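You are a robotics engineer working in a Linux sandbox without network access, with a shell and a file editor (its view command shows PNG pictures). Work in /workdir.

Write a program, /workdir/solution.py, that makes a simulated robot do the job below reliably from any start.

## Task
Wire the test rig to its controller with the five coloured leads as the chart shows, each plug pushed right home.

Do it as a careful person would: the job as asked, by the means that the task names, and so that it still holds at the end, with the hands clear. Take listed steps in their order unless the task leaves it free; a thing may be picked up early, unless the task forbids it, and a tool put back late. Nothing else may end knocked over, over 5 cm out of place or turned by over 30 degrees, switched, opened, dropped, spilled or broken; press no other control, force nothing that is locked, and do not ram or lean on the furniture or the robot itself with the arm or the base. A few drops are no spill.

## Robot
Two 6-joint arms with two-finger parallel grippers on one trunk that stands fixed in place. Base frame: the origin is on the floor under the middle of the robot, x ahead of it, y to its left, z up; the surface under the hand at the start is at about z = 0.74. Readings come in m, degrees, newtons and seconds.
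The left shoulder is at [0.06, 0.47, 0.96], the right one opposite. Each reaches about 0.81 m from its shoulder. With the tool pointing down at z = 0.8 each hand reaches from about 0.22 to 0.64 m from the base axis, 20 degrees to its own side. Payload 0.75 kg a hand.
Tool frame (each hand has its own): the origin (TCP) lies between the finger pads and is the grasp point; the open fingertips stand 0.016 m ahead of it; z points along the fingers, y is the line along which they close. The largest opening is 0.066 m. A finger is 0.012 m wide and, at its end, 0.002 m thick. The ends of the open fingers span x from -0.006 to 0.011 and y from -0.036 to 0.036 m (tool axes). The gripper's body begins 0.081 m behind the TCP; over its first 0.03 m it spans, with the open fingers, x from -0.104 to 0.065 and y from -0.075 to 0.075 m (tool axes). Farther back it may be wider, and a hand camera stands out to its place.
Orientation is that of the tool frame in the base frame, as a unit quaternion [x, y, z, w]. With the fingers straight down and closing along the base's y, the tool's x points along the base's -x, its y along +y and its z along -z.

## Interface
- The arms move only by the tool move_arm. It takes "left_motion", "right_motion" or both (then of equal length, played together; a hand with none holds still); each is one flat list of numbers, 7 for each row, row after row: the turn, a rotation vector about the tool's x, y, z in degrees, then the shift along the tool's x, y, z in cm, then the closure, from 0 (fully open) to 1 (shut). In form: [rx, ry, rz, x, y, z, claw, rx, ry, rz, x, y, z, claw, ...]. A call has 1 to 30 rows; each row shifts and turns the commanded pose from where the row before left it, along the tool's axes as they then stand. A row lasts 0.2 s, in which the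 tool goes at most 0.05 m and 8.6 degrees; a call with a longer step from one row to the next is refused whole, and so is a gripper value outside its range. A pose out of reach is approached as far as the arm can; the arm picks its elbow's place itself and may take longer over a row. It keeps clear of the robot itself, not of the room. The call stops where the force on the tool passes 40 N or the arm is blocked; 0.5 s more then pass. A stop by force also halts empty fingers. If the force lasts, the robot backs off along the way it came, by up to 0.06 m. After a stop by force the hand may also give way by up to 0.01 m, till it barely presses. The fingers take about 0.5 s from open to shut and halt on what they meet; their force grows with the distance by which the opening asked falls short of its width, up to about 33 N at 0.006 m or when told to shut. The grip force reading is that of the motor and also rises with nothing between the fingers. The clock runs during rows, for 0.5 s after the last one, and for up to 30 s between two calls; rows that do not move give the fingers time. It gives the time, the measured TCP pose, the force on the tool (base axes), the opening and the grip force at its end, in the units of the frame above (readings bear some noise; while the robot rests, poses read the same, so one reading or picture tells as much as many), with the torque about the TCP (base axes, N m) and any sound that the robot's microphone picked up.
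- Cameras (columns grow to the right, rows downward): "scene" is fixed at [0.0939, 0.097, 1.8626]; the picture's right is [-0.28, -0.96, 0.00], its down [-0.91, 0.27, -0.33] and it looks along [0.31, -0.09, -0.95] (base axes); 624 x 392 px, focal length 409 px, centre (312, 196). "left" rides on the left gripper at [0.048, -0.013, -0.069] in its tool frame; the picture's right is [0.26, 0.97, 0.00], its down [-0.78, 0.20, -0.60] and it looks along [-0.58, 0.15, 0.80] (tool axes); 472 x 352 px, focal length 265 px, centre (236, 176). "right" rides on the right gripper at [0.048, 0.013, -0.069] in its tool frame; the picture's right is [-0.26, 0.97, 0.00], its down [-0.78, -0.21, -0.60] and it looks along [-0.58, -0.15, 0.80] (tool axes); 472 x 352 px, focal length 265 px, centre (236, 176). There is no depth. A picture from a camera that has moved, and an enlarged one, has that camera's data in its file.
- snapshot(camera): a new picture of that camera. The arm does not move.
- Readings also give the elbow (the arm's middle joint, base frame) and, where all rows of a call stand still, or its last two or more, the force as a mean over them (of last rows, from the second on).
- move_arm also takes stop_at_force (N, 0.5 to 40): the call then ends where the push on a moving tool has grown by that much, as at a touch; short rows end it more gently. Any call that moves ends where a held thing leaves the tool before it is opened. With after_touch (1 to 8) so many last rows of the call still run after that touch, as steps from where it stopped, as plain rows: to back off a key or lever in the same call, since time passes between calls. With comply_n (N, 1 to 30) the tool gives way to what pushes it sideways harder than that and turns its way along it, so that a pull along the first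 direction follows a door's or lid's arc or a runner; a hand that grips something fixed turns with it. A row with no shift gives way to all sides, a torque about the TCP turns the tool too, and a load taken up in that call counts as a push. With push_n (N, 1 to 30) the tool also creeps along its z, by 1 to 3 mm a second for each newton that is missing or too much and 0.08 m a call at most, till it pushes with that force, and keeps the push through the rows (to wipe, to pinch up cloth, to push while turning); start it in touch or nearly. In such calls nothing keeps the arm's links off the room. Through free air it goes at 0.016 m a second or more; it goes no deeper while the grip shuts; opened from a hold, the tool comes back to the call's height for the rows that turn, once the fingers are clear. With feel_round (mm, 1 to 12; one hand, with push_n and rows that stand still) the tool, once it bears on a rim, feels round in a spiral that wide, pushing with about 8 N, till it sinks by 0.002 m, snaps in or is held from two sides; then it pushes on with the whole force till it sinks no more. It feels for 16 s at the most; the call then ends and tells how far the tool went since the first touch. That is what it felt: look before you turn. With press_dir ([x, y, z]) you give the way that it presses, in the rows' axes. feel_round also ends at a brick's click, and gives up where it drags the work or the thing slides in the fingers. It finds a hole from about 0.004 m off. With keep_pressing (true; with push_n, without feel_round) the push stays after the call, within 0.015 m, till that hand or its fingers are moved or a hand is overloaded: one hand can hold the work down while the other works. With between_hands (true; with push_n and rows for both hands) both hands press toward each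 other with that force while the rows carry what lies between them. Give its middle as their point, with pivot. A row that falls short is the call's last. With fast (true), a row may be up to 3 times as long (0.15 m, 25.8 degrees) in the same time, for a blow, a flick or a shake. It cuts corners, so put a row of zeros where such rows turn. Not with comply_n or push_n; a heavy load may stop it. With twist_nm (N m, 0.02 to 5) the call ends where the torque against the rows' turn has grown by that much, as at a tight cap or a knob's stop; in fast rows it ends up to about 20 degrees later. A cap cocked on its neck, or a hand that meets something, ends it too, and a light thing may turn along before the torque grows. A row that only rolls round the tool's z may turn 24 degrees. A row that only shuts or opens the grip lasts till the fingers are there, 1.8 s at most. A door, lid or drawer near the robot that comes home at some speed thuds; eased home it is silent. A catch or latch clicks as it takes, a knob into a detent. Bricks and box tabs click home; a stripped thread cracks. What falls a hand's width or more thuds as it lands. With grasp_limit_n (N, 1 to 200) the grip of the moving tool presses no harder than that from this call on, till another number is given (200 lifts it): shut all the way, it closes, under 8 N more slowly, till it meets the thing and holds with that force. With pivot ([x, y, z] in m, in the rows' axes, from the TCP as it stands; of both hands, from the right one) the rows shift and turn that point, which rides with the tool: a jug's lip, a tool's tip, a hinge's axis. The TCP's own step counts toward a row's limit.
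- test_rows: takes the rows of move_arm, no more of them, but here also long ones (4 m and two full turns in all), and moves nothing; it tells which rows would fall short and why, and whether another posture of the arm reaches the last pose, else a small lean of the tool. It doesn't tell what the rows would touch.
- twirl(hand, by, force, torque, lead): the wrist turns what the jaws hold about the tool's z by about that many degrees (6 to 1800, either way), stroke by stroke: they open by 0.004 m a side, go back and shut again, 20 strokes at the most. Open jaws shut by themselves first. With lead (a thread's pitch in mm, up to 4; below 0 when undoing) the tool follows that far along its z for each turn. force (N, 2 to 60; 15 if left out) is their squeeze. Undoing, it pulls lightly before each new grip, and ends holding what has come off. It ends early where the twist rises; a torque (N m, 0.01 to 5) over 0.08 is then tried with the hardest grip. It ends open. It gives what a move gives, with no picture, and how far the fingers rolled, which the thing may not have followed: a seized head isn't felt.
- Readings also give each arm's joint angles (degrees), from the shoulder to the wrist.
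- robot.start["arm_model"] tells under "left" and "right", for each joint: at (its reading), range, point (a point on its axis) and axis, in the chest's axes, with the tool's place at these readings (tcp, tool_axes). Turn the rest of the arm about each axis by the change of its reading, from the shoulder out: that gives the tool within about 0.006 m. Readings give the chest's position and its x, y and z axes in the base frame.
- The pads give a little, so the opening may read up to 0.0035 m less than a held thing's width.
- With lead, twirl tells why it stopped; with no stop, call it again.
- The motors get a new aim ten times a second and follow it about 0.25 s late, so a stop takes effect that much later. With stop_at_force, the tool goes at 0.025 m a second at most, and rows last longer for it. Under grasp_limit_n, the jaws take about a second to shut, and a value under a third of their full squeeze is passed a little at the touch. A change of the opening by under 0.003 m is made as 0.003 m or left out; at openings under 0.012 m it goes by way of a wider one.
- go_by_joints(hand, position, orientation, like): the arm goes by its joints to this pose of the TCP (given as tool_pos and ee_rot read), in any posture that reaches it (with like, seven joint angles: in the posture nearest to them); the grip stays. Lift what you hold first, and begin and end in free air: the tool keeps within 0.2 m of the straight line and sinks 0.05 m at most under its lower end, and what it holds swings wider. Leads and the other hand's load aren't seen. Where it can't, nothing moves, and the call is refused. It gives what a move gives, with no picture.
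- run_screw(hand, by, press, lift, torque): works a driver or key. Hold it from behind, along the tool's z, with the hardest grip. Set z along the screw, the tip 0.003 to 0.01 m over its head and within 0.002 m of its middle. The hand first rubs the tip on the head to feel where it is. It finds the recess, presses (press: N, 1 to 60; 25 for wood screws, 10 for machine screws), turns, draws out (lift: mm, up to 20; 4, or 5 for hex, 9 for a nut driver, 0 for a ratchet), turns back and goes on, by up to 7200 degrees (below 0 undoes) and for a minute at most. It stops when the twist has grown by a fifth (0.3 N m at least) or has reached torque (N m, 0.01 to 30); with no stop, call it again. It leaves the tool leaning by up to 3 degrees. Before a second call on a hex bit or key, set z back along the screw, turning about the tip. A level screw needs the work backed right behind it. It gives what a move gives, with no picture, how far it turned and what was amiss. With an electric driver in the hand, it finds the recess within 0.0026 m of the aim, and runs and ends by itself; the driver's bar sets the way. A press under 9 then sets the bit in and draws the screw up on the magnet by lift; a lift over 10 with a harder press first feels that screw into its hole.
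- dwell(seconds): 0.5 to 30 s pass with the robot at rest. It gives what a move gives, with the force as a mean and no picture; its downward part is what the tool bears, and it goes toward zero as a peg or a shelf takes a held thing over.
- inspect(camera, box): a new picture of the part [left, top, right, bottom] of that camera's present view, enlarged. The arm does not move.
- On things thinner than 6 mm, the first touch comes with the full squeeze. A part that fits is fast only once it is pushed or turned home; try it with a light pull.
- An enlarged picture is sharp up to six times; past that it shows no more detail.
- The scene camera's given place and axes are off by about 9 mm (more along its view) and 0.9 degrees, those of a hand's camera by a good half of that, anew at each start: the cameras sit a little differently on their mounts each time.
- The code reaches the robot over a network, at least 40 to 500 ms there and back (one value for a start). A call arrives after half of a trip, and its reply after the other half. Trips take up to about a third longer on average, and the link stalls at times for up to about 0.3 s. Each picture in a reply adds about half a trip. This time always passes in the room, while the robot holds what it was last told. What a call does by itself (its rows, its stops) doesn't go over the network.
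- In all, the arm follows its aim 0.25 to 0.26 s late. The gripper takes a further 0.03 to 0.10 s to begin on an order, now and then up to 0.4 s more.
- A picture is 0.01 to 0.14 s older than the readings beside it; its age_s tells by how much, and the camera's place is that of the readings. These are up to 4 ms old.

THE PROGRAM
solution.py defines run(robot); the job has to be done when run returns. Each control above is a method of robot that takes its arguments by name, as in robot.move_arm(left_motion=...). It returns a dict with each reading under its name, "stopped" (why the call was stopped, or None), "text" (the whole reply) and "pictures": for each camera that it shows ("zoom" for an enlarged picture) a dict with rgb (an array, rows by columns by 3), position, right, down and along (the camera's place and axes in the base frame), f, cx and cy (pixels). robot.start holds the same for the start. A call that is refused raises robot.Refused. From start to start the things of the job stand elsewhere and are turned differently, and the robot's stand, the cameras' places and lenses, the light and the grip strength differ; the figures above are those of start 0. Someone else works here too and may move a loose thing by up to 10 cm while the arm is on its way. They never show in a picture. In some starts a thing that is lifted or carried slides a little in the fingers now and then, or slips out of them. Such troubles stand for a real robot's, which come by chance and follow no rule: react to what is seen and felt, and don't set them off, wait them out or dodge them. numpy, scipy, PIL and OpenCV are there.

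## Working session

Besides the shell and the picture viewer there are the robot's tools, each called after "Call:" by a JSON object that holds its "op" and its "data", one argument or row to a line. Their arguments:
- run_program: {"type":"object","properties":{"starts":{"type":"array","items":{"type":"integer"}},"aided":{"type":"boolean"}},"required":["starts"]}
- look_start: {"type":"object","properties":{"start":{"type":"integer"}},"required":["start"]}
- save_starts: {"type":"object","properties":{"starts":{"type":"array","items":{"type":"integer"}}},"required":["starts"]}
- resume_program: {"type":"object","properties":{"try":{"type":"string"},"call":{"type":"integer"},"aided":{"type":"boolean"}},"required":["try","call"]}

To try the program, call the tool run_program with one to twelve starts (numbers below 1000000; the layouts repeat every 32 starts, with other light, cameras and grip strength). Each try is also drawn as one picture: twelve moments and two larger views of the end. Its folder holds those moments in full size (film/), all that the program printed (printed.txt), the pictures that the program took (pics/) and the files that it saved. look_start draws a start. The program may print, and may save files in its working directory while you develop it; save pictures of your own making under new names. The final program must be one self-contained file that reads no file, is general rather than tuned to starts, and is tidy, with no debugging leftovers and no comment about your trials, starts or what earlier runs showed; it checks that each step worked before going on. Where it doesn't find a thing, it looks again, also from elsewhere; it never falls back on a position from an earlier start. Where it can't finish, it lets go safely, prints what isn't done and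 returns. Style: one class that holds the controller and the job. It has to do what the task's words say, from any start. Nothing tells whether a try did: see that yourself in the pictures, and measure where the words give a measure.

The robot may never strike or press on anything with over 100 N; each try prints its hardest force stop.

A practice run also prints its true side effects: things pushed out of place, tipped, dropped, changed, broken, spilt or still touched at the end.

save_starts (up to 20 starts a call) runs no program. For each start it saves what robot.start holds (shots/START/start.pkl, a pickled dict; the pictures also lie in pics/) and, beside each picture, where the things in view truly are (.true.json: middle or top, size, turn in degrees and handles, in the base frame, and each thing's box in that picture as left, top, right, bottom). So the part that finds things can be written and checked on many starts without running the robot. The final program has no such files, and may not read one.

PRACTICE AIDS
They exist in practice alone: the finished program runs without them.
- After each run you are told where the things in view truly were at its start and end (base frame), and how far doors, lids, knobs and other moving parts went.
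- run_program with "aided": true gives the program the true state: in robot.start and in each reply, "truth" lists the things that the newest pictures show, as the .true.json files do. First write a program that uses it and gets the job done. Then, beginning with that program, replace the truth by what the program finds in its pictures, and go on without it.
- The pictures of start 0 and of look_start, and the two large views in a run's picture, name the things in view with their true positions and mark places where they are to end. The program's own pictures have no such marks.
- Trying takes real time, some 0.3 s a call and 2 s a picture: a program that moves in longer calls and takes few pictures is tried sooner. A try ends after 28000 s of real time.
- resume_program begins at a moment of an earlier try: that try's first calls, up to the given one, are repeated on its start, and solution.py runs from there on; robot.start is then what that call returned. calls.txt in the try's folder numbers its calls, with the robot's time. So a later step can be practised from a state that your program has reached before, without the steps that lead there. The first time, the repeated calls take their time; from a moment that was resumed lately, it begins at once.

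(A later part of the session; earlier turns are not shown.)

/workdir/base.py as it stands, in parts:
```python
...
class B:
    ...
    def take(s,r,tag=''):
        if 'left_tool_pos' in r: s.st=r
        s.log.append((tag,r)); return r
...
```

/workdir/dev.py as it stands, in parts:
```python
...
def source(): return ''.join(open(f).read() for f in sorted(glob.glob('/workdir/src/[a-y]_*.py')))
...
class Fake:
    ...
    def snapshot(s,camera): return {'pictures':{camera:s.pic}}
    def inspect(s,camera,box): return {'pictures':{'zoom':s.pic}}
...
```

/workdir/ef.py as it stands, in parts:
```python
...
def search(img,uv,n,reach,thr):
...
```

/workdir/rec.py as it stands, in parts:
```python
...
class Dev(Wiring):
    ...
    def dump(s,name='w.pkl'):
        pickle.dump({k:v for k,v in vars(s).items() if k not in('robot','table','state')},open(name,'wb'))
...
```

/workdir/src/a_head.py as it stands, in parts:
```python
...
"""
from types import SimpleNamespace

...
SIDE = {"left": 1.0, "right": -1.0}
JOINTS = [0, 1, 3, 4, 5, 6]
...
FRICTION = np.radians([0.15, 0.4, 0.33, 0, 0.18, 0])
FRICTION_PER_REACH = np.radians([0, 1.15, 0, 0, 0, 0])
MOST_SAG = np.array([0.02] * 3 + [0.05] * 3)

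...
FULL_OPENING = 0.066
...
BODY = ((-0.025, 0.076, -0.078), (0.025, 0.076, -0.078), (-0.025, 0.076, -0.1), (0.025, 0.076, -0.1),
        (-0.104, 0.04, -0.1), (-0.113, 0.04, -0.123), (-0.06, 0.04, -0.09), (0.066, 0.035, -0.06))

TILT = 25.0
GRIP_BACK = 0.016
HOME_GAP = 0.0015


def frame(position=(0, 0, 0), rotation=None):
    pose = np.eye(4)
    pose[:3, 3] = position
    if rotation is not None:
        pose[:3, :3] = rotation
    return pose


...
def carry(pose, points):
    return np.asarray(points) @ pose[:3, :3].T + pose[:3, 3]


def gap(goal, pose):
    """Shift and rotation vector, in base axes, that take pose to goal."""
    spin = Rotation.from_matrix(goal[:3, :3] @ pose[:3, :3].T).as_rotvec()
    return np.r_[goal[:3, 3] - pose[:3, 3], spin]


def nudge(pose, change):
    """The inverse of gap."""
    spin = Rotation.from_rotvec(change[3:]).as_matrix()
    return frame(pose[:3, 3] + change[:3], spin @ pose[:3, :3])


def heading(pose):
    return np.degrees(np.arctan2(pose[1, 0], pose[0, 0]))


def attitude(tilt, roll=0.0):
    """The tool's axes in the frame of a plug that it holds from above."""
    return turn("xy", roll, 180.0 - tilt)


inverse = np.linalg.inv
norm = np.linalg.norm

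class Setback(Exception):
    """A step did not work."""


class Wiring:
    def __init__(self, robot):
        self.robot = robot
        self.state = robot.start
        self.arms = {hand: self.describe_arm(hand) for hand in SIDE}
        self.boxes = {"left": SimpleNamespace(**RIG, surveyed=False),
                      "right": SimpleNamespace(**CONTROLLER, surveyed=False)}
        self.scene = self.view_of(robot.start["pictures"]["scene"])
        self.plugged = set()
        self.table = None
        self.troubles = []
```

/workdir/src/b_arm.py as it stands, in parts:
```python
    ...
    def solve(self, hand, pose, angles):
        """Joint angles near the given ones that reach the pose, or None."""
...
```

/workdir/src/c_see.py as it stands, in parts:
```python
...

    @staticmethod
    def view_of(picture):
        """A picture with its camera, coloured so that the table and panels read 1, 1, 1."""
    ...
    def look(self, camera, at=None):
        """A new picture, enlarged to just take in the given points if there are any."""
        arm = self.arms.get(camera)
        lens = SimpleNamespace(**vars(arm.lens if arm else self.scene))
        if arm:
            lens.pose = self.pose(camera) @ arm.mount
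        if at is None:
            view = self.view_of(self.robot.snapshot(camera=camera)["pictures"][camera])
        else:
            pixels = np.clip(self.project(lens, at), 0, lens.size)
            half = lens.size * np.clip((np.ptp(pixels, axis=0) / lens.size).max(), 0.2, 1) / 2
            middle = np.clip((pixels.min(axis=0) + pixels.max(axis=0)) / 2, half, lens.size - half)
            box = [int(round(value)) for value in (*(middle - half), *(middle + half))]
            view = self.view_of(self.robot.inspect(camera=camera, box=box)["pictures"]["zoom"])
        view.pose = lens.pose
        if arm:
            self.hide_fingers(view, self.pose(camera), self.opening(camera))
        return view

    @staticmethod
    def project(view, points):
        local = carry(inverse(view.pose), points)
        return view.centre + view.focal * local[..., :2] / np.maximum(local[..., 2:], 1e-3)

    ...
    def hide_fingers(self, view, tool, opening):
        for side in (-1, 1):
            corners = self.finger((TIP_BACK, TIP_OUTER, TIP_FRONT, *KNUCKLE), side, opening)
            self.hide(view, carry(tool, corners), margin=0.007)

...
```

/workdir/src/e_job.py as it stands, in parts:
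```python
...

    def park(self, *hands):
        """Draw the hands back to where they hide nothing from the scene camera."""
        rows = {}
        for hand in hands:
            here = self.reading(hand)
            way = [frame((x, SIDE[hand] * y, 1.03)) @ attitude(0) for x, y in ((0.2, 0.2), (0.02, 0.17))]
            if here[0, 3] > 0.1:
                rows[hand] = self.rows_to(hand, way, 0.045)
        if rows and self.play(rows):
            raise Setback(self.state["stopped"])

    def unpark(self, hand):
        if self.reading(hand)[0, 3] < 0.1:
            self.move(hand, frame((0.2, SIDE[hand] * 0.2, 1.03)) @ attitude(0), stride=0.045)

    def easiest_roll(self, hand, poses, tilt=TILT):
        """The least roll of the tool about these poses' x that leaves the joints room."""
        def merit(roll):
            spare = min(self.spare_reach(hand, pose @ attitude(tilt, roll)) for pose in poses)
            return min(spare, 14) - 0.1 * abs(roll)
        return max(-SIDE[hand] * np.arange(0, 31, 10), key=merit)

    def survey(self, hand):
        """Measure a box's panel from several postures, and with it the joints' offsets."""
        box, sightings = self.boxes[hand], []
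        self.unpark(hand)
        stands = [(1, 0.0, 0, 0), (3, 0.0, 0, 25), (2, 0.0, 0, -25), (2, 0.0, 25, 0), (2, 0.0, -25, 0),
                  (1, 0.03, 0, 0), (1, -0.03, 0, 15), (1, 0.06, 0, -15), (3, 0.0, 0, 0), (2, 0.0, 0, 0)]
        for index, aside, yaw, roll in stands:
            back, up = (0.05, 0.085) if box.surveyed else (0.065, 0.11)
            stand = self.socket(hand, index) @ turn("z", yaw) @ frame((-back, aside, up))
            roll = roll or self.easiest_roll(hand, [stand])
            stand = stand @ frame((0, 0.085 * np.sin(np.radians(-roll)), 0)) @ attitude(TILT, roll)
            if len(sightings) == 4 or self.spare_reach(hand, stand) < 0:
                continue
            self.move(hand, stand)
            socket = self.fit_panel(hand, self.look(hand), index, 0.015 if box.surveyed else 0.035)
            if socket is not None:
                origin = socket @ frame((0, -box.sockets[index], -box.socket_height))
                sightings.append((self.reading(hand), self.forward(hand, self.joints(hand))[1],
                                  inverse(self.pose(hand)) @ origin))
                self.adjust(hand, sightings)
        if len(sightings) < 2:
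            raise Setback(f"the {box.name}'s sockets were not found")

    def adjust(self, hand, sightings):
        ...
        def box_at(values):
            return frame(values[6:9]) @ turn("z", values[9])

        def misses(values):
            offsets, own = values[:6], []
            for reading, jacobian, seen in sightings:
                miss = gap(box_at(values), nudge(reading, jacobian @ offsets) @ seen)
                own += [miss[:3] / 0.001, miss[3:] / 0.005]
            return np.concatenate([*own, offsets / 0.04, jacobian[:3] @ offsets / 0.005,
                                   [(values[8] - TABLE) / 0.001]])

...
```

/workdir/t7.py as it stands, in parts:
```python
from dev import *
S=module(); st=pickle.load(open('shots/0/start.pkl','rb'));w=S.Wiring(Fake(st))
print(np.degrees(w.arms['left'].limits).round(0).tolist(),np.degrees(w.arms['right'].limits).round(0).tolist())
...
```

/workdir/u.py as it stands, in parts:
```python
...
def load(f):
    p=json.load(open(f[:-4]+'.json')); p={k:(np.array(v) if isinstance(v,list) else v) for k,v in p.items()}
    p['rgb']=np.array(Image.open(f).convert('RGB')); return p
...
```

```bash
cd /workdir; cat > k10.py <<'E'
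import pickle,numpy as np,dev,sys,re,collections
np.set_printoptions(precision=0,suppress=True,linewidth=200)
G={};exec(dev.source(),G);globals().update(G)
w=Wiring(dev.Fake(pickle.load(open('shots/0/start.pkl','rb'))))
E=pickle.load(open('runs/020_start0/exp.pkl','rb')); print([k for k in E[0][-1] if k!='truth']); 
key=[k for k in E[0][-1] if 'short' in k][0]
cnt=collections.Counter(re.sub(r'[\d.]+','#',str(e[-1].get(key))) for e in E)
for k,v in cnt.most_common(): print(v,k[:230])
R=[];a=w.arms['left']
for tilt,hd,x,y,g,r in E:
    t=str(r.get(key)); q=w.solve('left',g,a.rest); wc=carry(g@inverse(a.tool),a.points[4])
    c='.' if 'row' not in t else 'B' if 'body' in t else 'p' if 'posture' in t else '?'
    R.append((tilt,hd,x,y,c,q,wc,g))
pickle.dump(R,open('reach.pkl','wb'))
for tilt in (25,10,0):
  for x in sorted({r[2] for r in R}):
    print(tilt,x,' | '.join(''.join(r[4] for r in R if r[:3]==(tilt,hd,x)) for hd in (0,30,60,90,120)))
E
python3 k10.py
```

```text
['stopped', 'text', 'left hand would fall short']
407 None
99 row # (row #: the arm would meet the robot's body; short by # m and # degrees; no clear posture reaches the last pose from here)
66 row # (row #: the arm would meet the robot's body; short by # m and # degrees; no clear posture reaches the last pose from here; it does with the tool turned by [-#, #, #] degrees about the base axes)
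22 row # (row #: the arm would meet the robot's body; short by # m and # degrees; no clear posture reaches the last pose from here; it does with the tool turned by [-#, #, -#] degrees about the base axes)
7 row # (row #: the arm would meet the robot's body; short by # m and # degrees; no clear posture reaches the last pose from here; it does with the tool turned by [#, #, #] degrees about the base axes)
4 row #, # (row #: joint # at its end (# is at the shoulder); short by # m and # degrees; no clear posture reaches the last pose from here; it does with the tool turned by [-#, #, #] degrees about the base axes)
3 row # (row #: the arm can't take that pose from this posture; short by # m and # degrees; another posture of the arm reaches the last pose)
2 row # (row #: joint # at its end (# is at the shoulder); short by # m and # degrees; no clear posture reaches the last pose from here; it does with the tool turned by [#, -#, -#] degrees about the base axes)
1 row #, # (row #: joint # at its end (# is at the shoulder); short by # m and # degrees; another posture of the arm reaches the last pose)
1 row #, # (row #: joint # at its end (# is at the shoulder); short by # m and # degrees; no clear posture reaches the last pose from here; it does with the tool turned by [-#, -#, #] degrees about the base axes)
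1 row # (row #: joint # at its end (# is at the shoulder); short by # m and # degrees; no clear posture reaches the last pose from here; it does with the tool turned by [-#, #, #] degrees about the base axes)
1 row #, # (row #: joint # at its end (# is at the shoulder); short by # m and # degrees; no clear posture reaches the last pose from here; it does with the tool turned by [#, -#, -#] degrees about the base axes)
1 row # (row #: joint # at its end (# is at the shoulder); short by # m and # degrees; another posture of the arm reaches the last pose)
1 row #, # (row #: joint # at its end (# is at the shoulder); short by # m and # degrees; no clear posture reaches the last pose from here; it does with the tool turned by [-#, -#, -#] degrees about the base axes)
25 0.2 BBBBBBBB | BBBBBBBB | BBBBBBBB | BBBBBBBB | pppBBBBB
25 0.23 BBBBBBBB | BBBBBBBB | BBBBBBBB | BBBBBBBB | ppp.....
25 0.26 BBBBBBBB | BBBBBBBB | BBBBBBBB | ........ | pp......
25 0.3 ......p. | ........ | ........ | ........ | p.......
25 0.34 ......p. | ........ | ........ | ........ | ........
25 0.38 ......p. | ........ | ........ | ........ | p.......
25 0.42 ........ | ........ | ........ | p....... | p.......
10 0.2  | BBBBBBBB | BBBBBBBB | BBBBBBBB | 
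10 0.23  | BBBBBBBB | BBBBBBBB | BBBBBBBB | 
10 0.26  | ........ | ...BBBBB | ........ | 
10 0.3  | ........ | ........ | ........ | 
10 0.34  | ........ | ........ | ........ | 
10 0.38  | ........ | ........ | ........ | 
10 0.42  | ........ | ........ | ........ | 
0 0.2  | BBBBBBBB | BBBBBBBB | BBBBBBBB | 
0 0.23  | BBBBBBBB | BBBBBBBB | BBBBBBBB | 
0 0.26  | ........ | ........ | ........ | 
0 0.3  | ........ | ........ | ........ | 
0 0.34  | ........ | ........ | ........ | 
0 0.38  | ........ | ........ | ........ | 
0 0.42  | ........ | ........ | ........ | 
```

```bash
cd /workdir; cat > k11.py <<'E'
import pickle,numpy as np,dev,sys,re,collections
np.set_printoptions(precision=0,suppress=True,linewidth=200)
G={};exec(dev.source(),G);globals().update(G)
E=pickle.load(open('runs/020_start0/exp.pkl','rb')); key='left hand would fall short'
for tilt,hd,x,y,g,r in E:
    if y in(.22,.4) and x<=.3:
        t=str(r.get(key)); m=re.search(r'short by ([\d.]+) m and ([\d.]+)',t); P=carry(g,[(a,s*b,c) for a,b,c in BODY for s in(-1,1)]); k=P[:,0].argmin()
        if y==.22 or (tilt,hd)==(10,60): print(tilt,hd,x,y,'minx',1000*P[k],k//2,'B' if 'body' in t else '.',m and m.groups())
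E
python3 k11.py
```

```text
25 0 0.2 0.22 minx [ 96. 185. 786.] 7 B ('0.084', '0.0')
25 0 0.23 0.22 minx [126. 185. 786.] 7 B ('0.046', '0.0')
25 0 0.26 0.22 minx [156. 185. 786.] 7 B ('0.033', '0.0')
25 0 0.3 0.22 minx [196. 185. 786.] 7 . None
25 30 0.2 0.22 minx [ 90. 244. 840.] 3 B ('0.092', '0.0')
25 30 0.23 0.22 minx [120. 244. 840.] 3 B ('0.067', '0.0')
25 30 0.26 0.22 minx [150. 244. 840.] 3 B ('0.033', '0.0')
25 30 0.3 0.22 minx [190. 244. 840.] 3 . None
25 60 0.2 0.22 minx [ 93. 186. 840.] 3 B ('0.093', '0.0')
25 60 0.23 0.22 minx [123. 186. 840.] 3 B ('0.071', '0.0')
25 60 0.26 0.22 minx [153. 186. 840.] 3 B ('0.012', '0.0')
25 60 0.3 0.22 minx [193. 186. 840.] 3 . None
25 90 0.2 0.22 minx [124. 191. 841.] 0 B ('0.09', '0.0')
25 90 0.23 0.22 minx [154. 191. 841.] 0 B ('0.044', '0.0')
25 90 0.26 0.22 minx [184. 191. 841.] 0 . None
25 90 0.3 0.22 minx [224. 191. 841.] 0 . None
25 120 0.2 0.22 minx [149. 157. 841.] 0 . ('0.007', '5.0')
25 120 0.23 0.22 minx [179. 157. 841.] 0 . ('0.18', '1.0')
25 120 0.26 0.22 minx [209. 157. 841.] 0 . None
25 120 0.3 0.22 minx [249. 157. 841.] 0 . None
10 30 0.2 0.22 minx [104. 205. 806.] 7 B ('0.094', '0.0')
10 30 0.23 0.22 minx [134. 205. 806.] 7 B ('0.055', '0.0')
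10 30 0.26 0.22 minx [164. 205. 806.] 7 . None
10 30 0.3 0.22 minx [204. 205. 806.] 7 . None
10 60 0.2 0.22 minx [106. 209. 852.] 3 B ('0.093', '0.0')
10 60 0.2 0.4 minx [106. 389. 852.] 3 B ('0.113', '0.0')
10 60 0.23 0.22 minx [136. 209. 852.] 3 B ('0.065', '0.0')
10 60 0.23 0.4 minx [136. 389. 852.] 3 B ('0.067', '0.0')
10 60 0.26 0.22 minx [166. 209. 852.] 3 . None
10 60 0.26 0.4 minx [166. 389. 852.] 3 B ('0.006', '0.0')
10 60 0.3 0.22 minx [206. 209. 852.] 3 . None
10 60 0.3 0.4 minx [206. 389. 852.] 3 . None
10 90 0.2 0.22 minx [124. 216. 839.] 0 B ('0.09', '0.0')
10 90 0.23 0.22 minx [154. 216. 839.] 0 B ('0.036', '0.0')
10 90 0.26 0.22 minx [184. 216. 839.] 0 . None
10 90 0.3 0.22 minx [224. 216. 839.] 0 . None
0 30 0.2 0.22 minx [114. 211. 816.] 7 B ('0.094', '0.0')
0 30 0.23 0.22 minx [144. 211. 816.] 7 B ('0.045', '0.0')
0 30 0.26 0.22 minx [174. 211. 816.] 7 . None
0 30 0.3 0.22 minx [214. 211. 816.] 7 . None
0 60 0.2 0.22 minx [115. 225. 834.] 1 B ('0.093', '0.0')
0 60 0.23 0.22 minx [145. 225. 834.] 1 B ('0.059', '0.0')
0 60 0.26 0.22 minx [175. 225. 834.] 1 . None
0 60 0.3 0.22 minx [215. 225. 834.] 1 . None
0 90 0.2 0.22 minx [124. 232. 834.] 0 B ('0.09', '0.0')
0 90 0.23 0.22 minx [154. 232. 834.] 0 B ('0.038', '0.0')
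0 90 0.26 0.22 minx [184. 232. 834.] 0 . None
0 90 0.3 0.22 minx [224. 232. 834.] 0 . None
```

```bash
cd /workdir; for r in 0 1 14 37; do echo "# $r"; awk '/^==/{name=$4" "$5; f=0} /gripped/{f=1} /held/&&f{sub(/^ */,""); print name, $0; f=0}' runs/014_start$r/log.txt | tr -s ' ' | cut -c1-90; done; python3 - <<'E'
import json,glob,numpy as np
for s in range(32):
    T=json.load(open(glob.glob(f'/workdir/shots/{s}/pics/*scene*.true.json')[0]))['things']
    P=[(t['name'][:2],*np.round(np.array(t['centre'][:2])*1000).astype(int)) for t in T if 'plug' in t['name']]
    xs=[p[1] for p in P]; L=[p[2] for p in P if p[2]>0]; R=[p[2] for p in P if p[2]<0]
    print(s,len(P),'x',min(xs),max(xs),'L',min(L),max(L),'R',min(R),max(R),end=' | ' if s%2==0 else '\n')
E
```

```text
# 0
left blue [45] held [511.3 107.2 790.8] ypr [ 0.6 -1.1 -4.4] hits 40 0
left yellow [78] held [509.3 257.4 789.2] ypr [ 0.6 -0. 0.5] hits 44 0
right yellow [115] held [ 514.1 -236.3 790.2] ypr [-1.1 -0.1 2.2] hits 38 6
left red [151] held [504.9 411.9 790.7] ypr [ 0.4 0.2 -0.3] hits 34 7
right blue [187] held [ 515. -177.5 790.7] ypr [-1.5 1.2 1.4] hits 40 0
left green [239] held [507.5 182. 789.3] ypr [ 0.4 -0.4 -0.3] hits 43 1
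right green [271] held [ 513.3 -297.9 790.3] ypr [-1.8 1.2 3.7] hits 44 0
right red [326] held [517.6 -36.6 790.8] ypr [-0.6 1.1 23.5] hits 39 1
left black [398] held [506.9 348.6 791.2] ypr [ 0.9 -0.7 0.4] hits 41 6
left black [450] held [508.6 347.1 789.8] ypr [ 0.9 -0.2 -0.4] hits 34 12
right red [512] held [515.9 -38.8 790.9] ypr [-1.4 -0.2 20.4] hits 44 0
left black [564] held [508.3 348.7 789.2] ypr [ 0.5 -2.4 2.5] hits 34 8
right red [630] held [517.9 -34.7 791.2] ypr [ 1. 1.2 20.4] hits 36 14
right red [685] held [517.9 -35.4 790.7] ypr [-1.3 1.6 18.7] hits 43 0
right red [780] held [515.1 -35.1 793. ] ypr [ 0.4 0.2 19.3] hits 35 12
right black [819] held [511.8 -96.3 792.1] ypr [-1.2 2.3 1.5] hits 32 12
# 1
left yellow [46] held [499.6 257.4 788.8] ypr [ 1.1 -1.8 -14.4] hits 36 7
right yellow [101] held [ 512. -243.1 789. ] ypr [-0.1 -0.5 2.4] hits 44 1
right blue [151] held [ 513.4 -180.9 790.4] ypr [-0.7 0.1 0.7] hits 46 0
left green [185] held [500.8 183. 789.8] ypr [ 0.9 -0.8 -3.7] hits 40 1
right green [239] held [ 514. -300.9 791.6] ypr [-1.6 -1.2 -0.4] hits 50 0
left blue [275] held [501.8 106.4 789.4] ypr [-0.1 -1.2 -0.5] hits 34 10
right red [313] held [514.5 -43.8 791.1] ypr [-1.1 -0.8 9.5] hits 41 6
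left red [369] held [503.2 415.3 789.5] ypr [ 1.6 -4.6 -17.9] hits 32 12
right red [466] held [514. -40.3 791.5] ypr [ 0.4 1.6 28.8] hits 45 3
right black [554] held [ 514.3 -103. 791.2] ypr [-1.1 -0.3 -1.9] hits 35 10
# 14
right red [65] held [ 456. -136.5 789. ] ypr [-0.8 -0. -2.2] hits 56 1
left yellow [99] held [462.6 153.4 790.7] ypr [ -0.1 -2.6 -15.7] hits 36 12
right yellow [136] held [ 452.7 -337.6 789.4] ypr [-0.7 0.8 10.4] hits 46 12
left red [173] held [462.6 310.7 789. ] ypr [ 0.6 0.5 -3.2] hits 47 0
left blue [210] held [462.6 3.7 790.3] ypr [-0.2 -1.2 -9.1] hits 40 8
right black [246] held [ 453.7 -195.6 790.2] ypr [-1. -2.2 -0.9] hits 62 0
right blue [288] held [ 452.8 -277.8 789.1] ypr [-1.1 0. -2.5] hits 60 0
left green [319] held [461.9 81.4 789.4] ypr [ 1.2 -0.7 -2.5] hits 49 0
right green [364] held [ 455.2 -398.5 787.6] ypr [-0.7 0.2 23. ] hits 47 8
right black [425] held [ 454.3 -193.9 788.3] ypr [ 0.4 0.2 -2.1] hits 54 3
# 37
right red [63] held [509.5 -36. 790. ] ypr [ 0.2 -1.7 10.9] hits 29 9
right yellow [107] held [ 510.2 -233.9 790.6] ypr [-0.1 -1.3 15.2] hits 28 13
right blue [140] held [ 509.2 -176.2 789.4] ypr [-0.6 0.2 0.1] hits 37 0
left yellow [192] held [510.6 255.8 789.6] ypr [ 0.5 0.1 -2.6] hits 40 0
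left red [226] held [511.8 412.5 790.1] ypr [ 0.4 -2.6 1.7] hits 28 12
right black [257] held [508.9 -95.4 789.6] ypr [ 0.7 -0.7 -2.4] hits 35 3
left green [341] held [508.2 180.3 789.2] ypr [ 0.6 -1.6 -1.8] hits 40 0
0 10 x 265 490 L 245 445 R -456 -256 | 1 10 x 257 519 L 276 479 R -392 -240
2 10 x 211 437 L 154 378 R -506 -319 | 3 10 x 265 514 L 305 421 R -396 -270
4 10 x 231 458 L 250 394 R -380 -272 | 5 10 x 273 514 L 230 459 R -411 -221
6 10 x 268 522 L 225 463 R -417 -206 | 7 10 x 257 528 L 309 559 R -357 -157
8 10 x 264 544 L 268 427 R -405 -244 | 9 10 x 277 526 L 301 525 R -353 -179
10 10 x 256 494 L 267 442 R -408 -231 | 11 9 x 226 424 L 259 351 R -501 -275
12 10 x 215 465 L 269 410 R -430 -262 | 13 10 x 257 432 L 235 465 R -418 -250
14 10 x 231 467 L 163 420 R -480 -279 | 15 10 x 231 435 L 208 449 R -433 -251
16 10 x 208 462 L 206 441 R -448 -248 | 17 10 x 282 519 L 276 475 R -425 -178
18 10 x 281 489 L 295 437 R -405 -227 | 19 10 x 211 429 L 160 328 R -536 -321
20 10 x 308 485 L 266 453 R -362 -213 | 21 10 x 225 468 L 191 350 R -454 -260
22 10 x 209 456 L 310 449 R -373 -202 | 23 10 x 260 496 L 278 419 R -411 -254
24 10 x 223 469 L 319 543 R -372 -169 | 25 10 x 249 456 L 258 387 R -434 -266
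26 10 x 320 497 L 246 411 R -400 -256 | 27 10 x 283 512 L 298 457 R -364 -184
28 10 x 223 453 L 273 450 R -424 -232 | 29 10 x 296 505 L 237 488 R -411 -212
30 10 x 215 466 L 250 415 R -442 -292 | 31 10 x 219 437 L 189 397 R -460 -324
```

```bash
cd /workdir; cp -r src src_v1; cat > src/b_arm.py <<'E'
    def describe_arm(self, hand):
        start = self.robot.start
        model = {key: np.array(value) for key, value in start["arm_model"][hand].items()}
        chest = frame(start["chest position"], np.transpose(start["chest axes"]))
        axes = model["axis"][JOINTS] @ chest[:3, :3].T
        picture = self.view_of(start["pictures"][hand])
        reading = self.reading(hand)
        return SimpleNamespace(
            axes=axes / norm(axes, axis=1)[:, None], points=carry(chest, model["point"][JOINTS]),
            rest=np.radians(model["at"][JOINTS]), limits=np.radians(model["range"][JOINTS]), tool=reading,
            offsets=np.zeros(6), aim=reading, lead=np.zeros(6), sag=np.zeros(6), claw=0.0, load=None,
            lens=picture, mount=inverse(reading) @ picture.pose)

    def reading(self, hand):
        rotation = Rotation.from_quat(self.state[hand + "_ee_rot"]).as_matrix()
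        return frame(self.state[hand + "_tool_pos"], rotation)

    def pose(self, hand):
        """The tool's true pose: its reading, corrected for the joints' offsets."""
        return self.correction(hand, self.joints(hand), self.arms[hand].offsets) @ self.reading(hand)

    def correction(self, hand, angles, offsets):
        return self.forward(hand, angles + offsets)[0] @ inverse(self.forward(hand, angles)[0])

    def opening(self, hand):
        return self.state[hand + "_opening"]

    def joints(self, hand):
        return np.radians(self.state[hand + "_joint angles"])[JOINTS]

    def forward(self, hand, angles):
        """The tool's pose and Jacobian at these joint angles."""
        arm, link, lines = self.arms[hand], np.eye(4), []
        spins = Rotation.from_rotvec(arm.axes * (angles - arm.rest)[:, None]).as_matrix()
        for axis, point, spin in zip(arm.axes, arm.points, spins):
            lines.append((link[:3, :3] @ axis, carry(link, point)))
            link = link @ frame(point - spin @ point, spin)
        tool = link @ arm.tool
        axes, points = np.swapaxes(lines, 0, 1)
        return tool, np.hstack([np.cross(axes, tool[:3, 3] - points), axes]).T

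    def solve(self, hand, pose, angles):
        """Joint angles near the given ones that reach the pose, or None."""
        for _ in range(30):
            tool, jacobian = self.forward(hand, angles)
            miss = gap(pose, tool)
            if np.abs(miss).max() < 3e-5:
                return angles
            step = np.linalg.solve(jacobian.T @ jacobian + 1e-6 * np.eye(6), jacobian.T @ miss)
            angles = angles + step * min(1.0, 0.4 / np.abs(step).max())
        return None

    def posture(self, hand, pose, near=None):
        """Joint readings that reach a true pose, or None.

        A short way from the readings given as near, the arm keeps its posture;
        elsewhere it takes the one whose wrist is not flipped.
        """
        arm = self.arms[hand]
        if near is not None and is_close(pose, self.forward(hand, near + arm.offsets)[0], 0.06, 25):
            angles = self.solve(hand, pose, near + arm.offsets)
            if angles is not None:
                return angles - arm.offsets
        angles = self.solve(hand, pose, arm.rest)
        if angles is None:
            return None
        if angles[4] < 0:
            angles = angles * (1, 1, 1, 1, -1, 1) + np.radians([0, 0, 0, 180, 0, 180])
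        return (angles - arm.offsets + np.pi) % (2 * np.pi) - np.pi

    def spare_reach(self, hand, pose):
        """How many degrees the joints stay off their ends and singularities at this pose."""
        angles, limits = self.posture(hand, pose), self.arms[hand].limits
        if angles is None:
            return -90.0
        spare = np.degrees(np.minimum(angles - limits[:, 0], limits[:, 1] - angles).min())
        return min(spare, (np.degrees(angles[2]) - 25) / 2, np.degrees(angles[4]) - 4)

    def aims_between(self, hand, start, end, count, push):
        """Commands that take the tool straight between two postures, the wrist turning evenly.

        Each joint's command leads it by what its friction and its share of the push take.
        """
        arm, aims, last = self.arms[hand], [], start
        first, final = (self.forward(hand, angles)[0][:3, 3] for angles in (start, end))
        for share in np.arange(1, count + 1) / count:
            angles, point = start + share * (end - start), first + share * (final - first)
            for _ in range(4):
                tool, jacobian = self.forward(hand, angles)
                angles[:3] += np.linalg.solve(jacobian[:3, :3], point - tool[:3, 3])
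            step, give, last = (angles - last) * count, 0.0, angles
            if push is not None:
                step = np.linalg.lstsq(jacobian, np.r_[push / norm(push), 0, 0, 0], rcond=0.01)[0]
                give = jacobian.T @ np.r_[push, np.cross(0.012 * tool[:3, 2], push)] / STIFFNESS
            friction = FRICTION + FRICTION_PER_REACH * norm((point - arm.points[1])[:2])
            arm.lead = np.where(np.abs(step) > 0.001, np.sign(step) * friction, arm.lead)
            aims.append(nudge(tool, arm.sag + jacobian @ (arm.lead + give)))
        return aims

    def rows_to(self, hand, aims, stride):
        """Rows that take the commanded pose through these poses."""
        arm, rows = self.arms[hand], []
        for aim in aims:
            whole = gap(aim, arm.aim)
            count = max(1, int(np.ceil(max(norm(whole[:3]) / stride, norm(whole[3:]) / 0.145))))
            for _ in range(count):
                back = arm.aim[:3, :3].T / count
                row = [*np.degrees(back @ whole[3:]), *(100 * back @ whole[:3]), arm.claw]
                arm.aim = nudge(arm.aim, whole / count)
                rows.append([float(value) for value in row])
        return rows

    def play(self, rows):
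        """Send rows to one or both hands; returns why they were stopped, or None."""
        length = max(map(len, rows.values()))
        for first in range(0, length, 30):
            motions = {hand + "_motion": sum(own[first:first + 30], []) for hand, own in rows.items()}
            self.state = self.robot.move_arm(**motions)
            if self.state["stopped"]:
                for hand in rows:
                    self.arms[hand].aim, self.arms[hand].lead = self.reading(hand), np.zeros(6)
                return self.state["stopped"]
        return None

    def still(self, hand):
        return [0.0] * 6 + [self.arms[hand].claw]

    def drive(self, ways, stride=0.04, push=None):
        """Take each hand through its poses, in step; returns why they were stopped, or None."""
        starts, rows, legs = {}, {hand: [] for hand in ways}, []
        for hand, poses in ways.items():
            arm, angles = self.arms[hand], self.joints(hand)
            if push is None:
                sag = gap(arm.aim, self.reading(hand)) - self.forward(hand, angles)[1] @ arm.lead
                arm.sag = np.clip(sag, -MOST_SAG, MOST_SAG)
            starts[hand] = self.posture(hand, self.pose(hand), angles)
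        for poses in zip(*ways.values()):
            ends = {hand: self.posture(hand, pose, starts[hand]) for hand, pose in zip(ways, poses)}
            if any(angles is None for angles in (*starts.values(), *ends.values())):
                return "a pose is out of reach"
            legs.append({hand: (starts[hand], ends[hand]) for hand in ways})
            starts = ends
        for leg in legs:
            count = max(self.steps(hand, *leg[hand], stride) for hand in ways)
            for hand in ways:
                aims = self.aims_between(hand, *leg[hand], count, push)
                rows[hand] += self.rows_to(hand, aims, min(1.5 * stride, 0.049))
            length = max(map(len, rows.values())) + (count > 3 and leg is legs[-1])
            for hand, own in rows.items():
                own += [self.still(hand)] * (length - len(own))
        return self.play(rows)

    def steps(self, hand, start, end, stride):
        way = gap(self.forward(hand, end)[0], self.forward(hand, start)[0])
        return 1 + int(max(norm(way[:3]) / stride, norm(way[3:]) / 0.125, np.abs(end - start).max() / 0.16))

    def move_hands(self, ways, stride=0.04):
        stopped = self.drive(ways, stride)
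        if stopped:
            raise RuntimeError(stopped)

    def move(self, hand, *poses, stride=0.04):
        self.move_hands({hand: poses}, stride)

    def settle(self, hand, goal, within, tries):
        """Work the tool onto the goal."""
        for _ in range(tries):
            if not is_close(goal, self.pose(hand), within, 1.0):
                self.move(hand, goal, stride=0.012)

    def set_claw(self, hand, opening):
        """Set the opening that the fingers take during the next move."""
        self.arms[hand].claw = float(np.clip(1 - opening / FULL_OPENING, 0, 1))

    def set_opening(self, hand, opening):
        self.set_claw(hand, opening)
        self.play({hand: [self.still(hand)]})

E
python3 - <<'E'
import re
s=open('src/a_head.py').read()
s=s.replace('''class Setback(Exception):
    """A step did not work."""


''','')
s=s.replace("MOST_SAG =","# The joints' stiffness in N m per radian.\nSTIFFNESS = np.array([150.0, 105.0, 225.0, 80.0, 90.0, 20.0])\nMOST_SAG =")
s=s.replace('''def heading(pose):''','''def is_close(goal, pose, distance, degrees):
    way = gap(goal, pose)
    return norm(way[:3]) < distance and norm(way[3:]) < np.radians(degrees)


def heading(pose):''')
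s=s.replace('''TILT = 25.0
GRIP_BACK = 0.016
HOME_GAP = 0.0015
''','''# The robot keeps its hands out of the space behind this x and below this z.
TRUNK = (0.172, 0.93)

TILT = 25.0
# How far behind a plug's face the fingers may take it; the first place is the firm one.
GRIP_PLACES = (0.016, 0.008, 0.024, 0.043)
PUSHES = (2, 6, 9, 12, 14, 16, 18, 20, 22)
HOME_GAP = 0.0022
''')
s=s.replace("from types import","from itertools import product\nfrom types import")
s=s.replace("        self.troubles = []\n","        self.troubles = []\n        self.shunned = []\n")
open('src/a_head.py','w').write(s)
for f in ('c_see','d_find','e_job'):
    s=open(f'src/{f}.py').read().replace('Setback','RuntimeError'); open(f'src/{f}.py','w').write(s)
s=open('src/c_see.py').read()
old=s[s.index("        if at is None:\n            view = self.view_of(self.robot.snapshot"):s.index("    @staticmethod\n    def project")]
new='''        if at is None:
            reply, name = self.robot.snapshot(camera=camera), camera
        else:
            pixels = np.clip(self.project(lens, at), 0, lens.size)
            half = lens.size * np.clip((np.ptp(pixels, axis=0) / lens.size).max(), 0.2, 1) / 2
            middle = np.clip((pixels.min(axis=0) + pixels.max(axis=0)) / 2, half, lens.size - half)
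            box = [int(round(value)) for value in (*(middle - half), *(middle + half))]
            reply, name = self.robot.inspect(camera=camera, box=box), "zoom"
        self.state = {**self.state, **reply}
        view = self.view_of(reply["pictures"][name])
        view.pose = self.pose(camera) @ arm.mount if arm else lens.pose
        if arm:
            self.hide_fingers(view, self.pose(camera), self.opening(camera))
        return view

'''
s=s.replace(old,new); open('src/c_see.py','w').write(s)
s=open('src/e_job.py').read()
old=s[s.index("    def park"):s.index("    def easiest_roll")]
new='''    def park(self, *hands):
        """Draw the hands back to where they hide nothing from the scene camera."""
        ways = {hand: [frame((x, SIDE[hand] * y, 1.03)) @ attitude(0) for x, y in ((0.2, 0.2), (0.02, 0.17))]
                for hand in hands if self.reading(hand)[0, 3] > 0.1}
        if ways:
            self.move_hands(ways)

    def unpark(self, *hands):
        ways = {hand: [frame((0.2, SIDE[hand] * 0.2, 1.03)) @ attitude(0)]
                for hand in hands if self.reading(hand)[0, 3] < 0.1}
        if ways:
            self.move_hands(ways)

'''
s=s.replace(old,new)
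s=s.replace('''                sightings.append((self.reading(hand), self.forward(hand, self.joints(hand))[1],
                                  inverse(self.pose(hand)) @ origin))''','''                sightings.append((self.reading(hand), self.joints(hand), inverse(self.pose(hand)) @ origin))''')
s=s.replace('''            for reading, jacobian, seen in sightings:
                miss = gap(box_at(values), nudge(reading, jacobian @ offsets) @ seen)
''','''            for reading, angles, seen in sightings:
                tool = self.correction(hand, angles, offsets) @ reading
                miss = gap(box_at(values), tool @ seen)
''').replace("jacobian[:3] @ offsets / 0.005","gap(tool, reading)[:3] / 0.005")
s=s.replace("return min(spare, 14) - 0.1","return min(spare, 12) - 0.1")
open('src/e_job.py','w').write(s)
E
python3 - <<'E'
import pickle,glob
d=pickle.load(open('/workdir/runs/009_start3/data.pkl','rb')); 
def sh(x,n=0):
    if isinstance(x,dict): return {k:(sh(v,n+1) if n<1 else '.') for k,v in list(x.items())[:40]}
    if isinstance(x,(list,tuple)): return [sh(x[0],n+1),len(x)] if len(x) else []
    return type(x).__name__
print(str(sh(d))[:1500])
E
cat runs/018_start0/pics/399_zoom.json | head -c 600
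```

```text
{'start': {'stopped': '.', 'text': '.', 'time_s': '.', 'left_tool_pos': '.', 'left_ee_rot': '.', 'left_ft_force': '.', 'left_moment': '.', 'left_opening': '.', 'left_gripper_force': '.', 'left_joint angles': '.', 'left_elbow': '.', 'right_tool_pos': '.', 'right_ee_rot': '.', 'right_ft_force': '.', 'right_moment': '.', 'right_opening': '.', 'right_gripper_force': '.', 'right_joint angles': '.', 'right_elbow': '.', 'chest position': '.', 'chest axes': '.', 'pictures': '.', 'arm_model': '.'}, 'pics': [{'tag': '.', 'cam': '.', 'pic': '.', 'st': '.'}, 22]}
{"position": [0.4706, -0.0607, 0.8629], "right": [0.1716, 0.9163, 0.3618], "down": [0.7032, -0.3711, 0.6064], "along": [0.6899, 0.1504, -0.7081], "f": 480.2, "cx": 290.4, "cy": 319.3, "age_s": 0.101}
```

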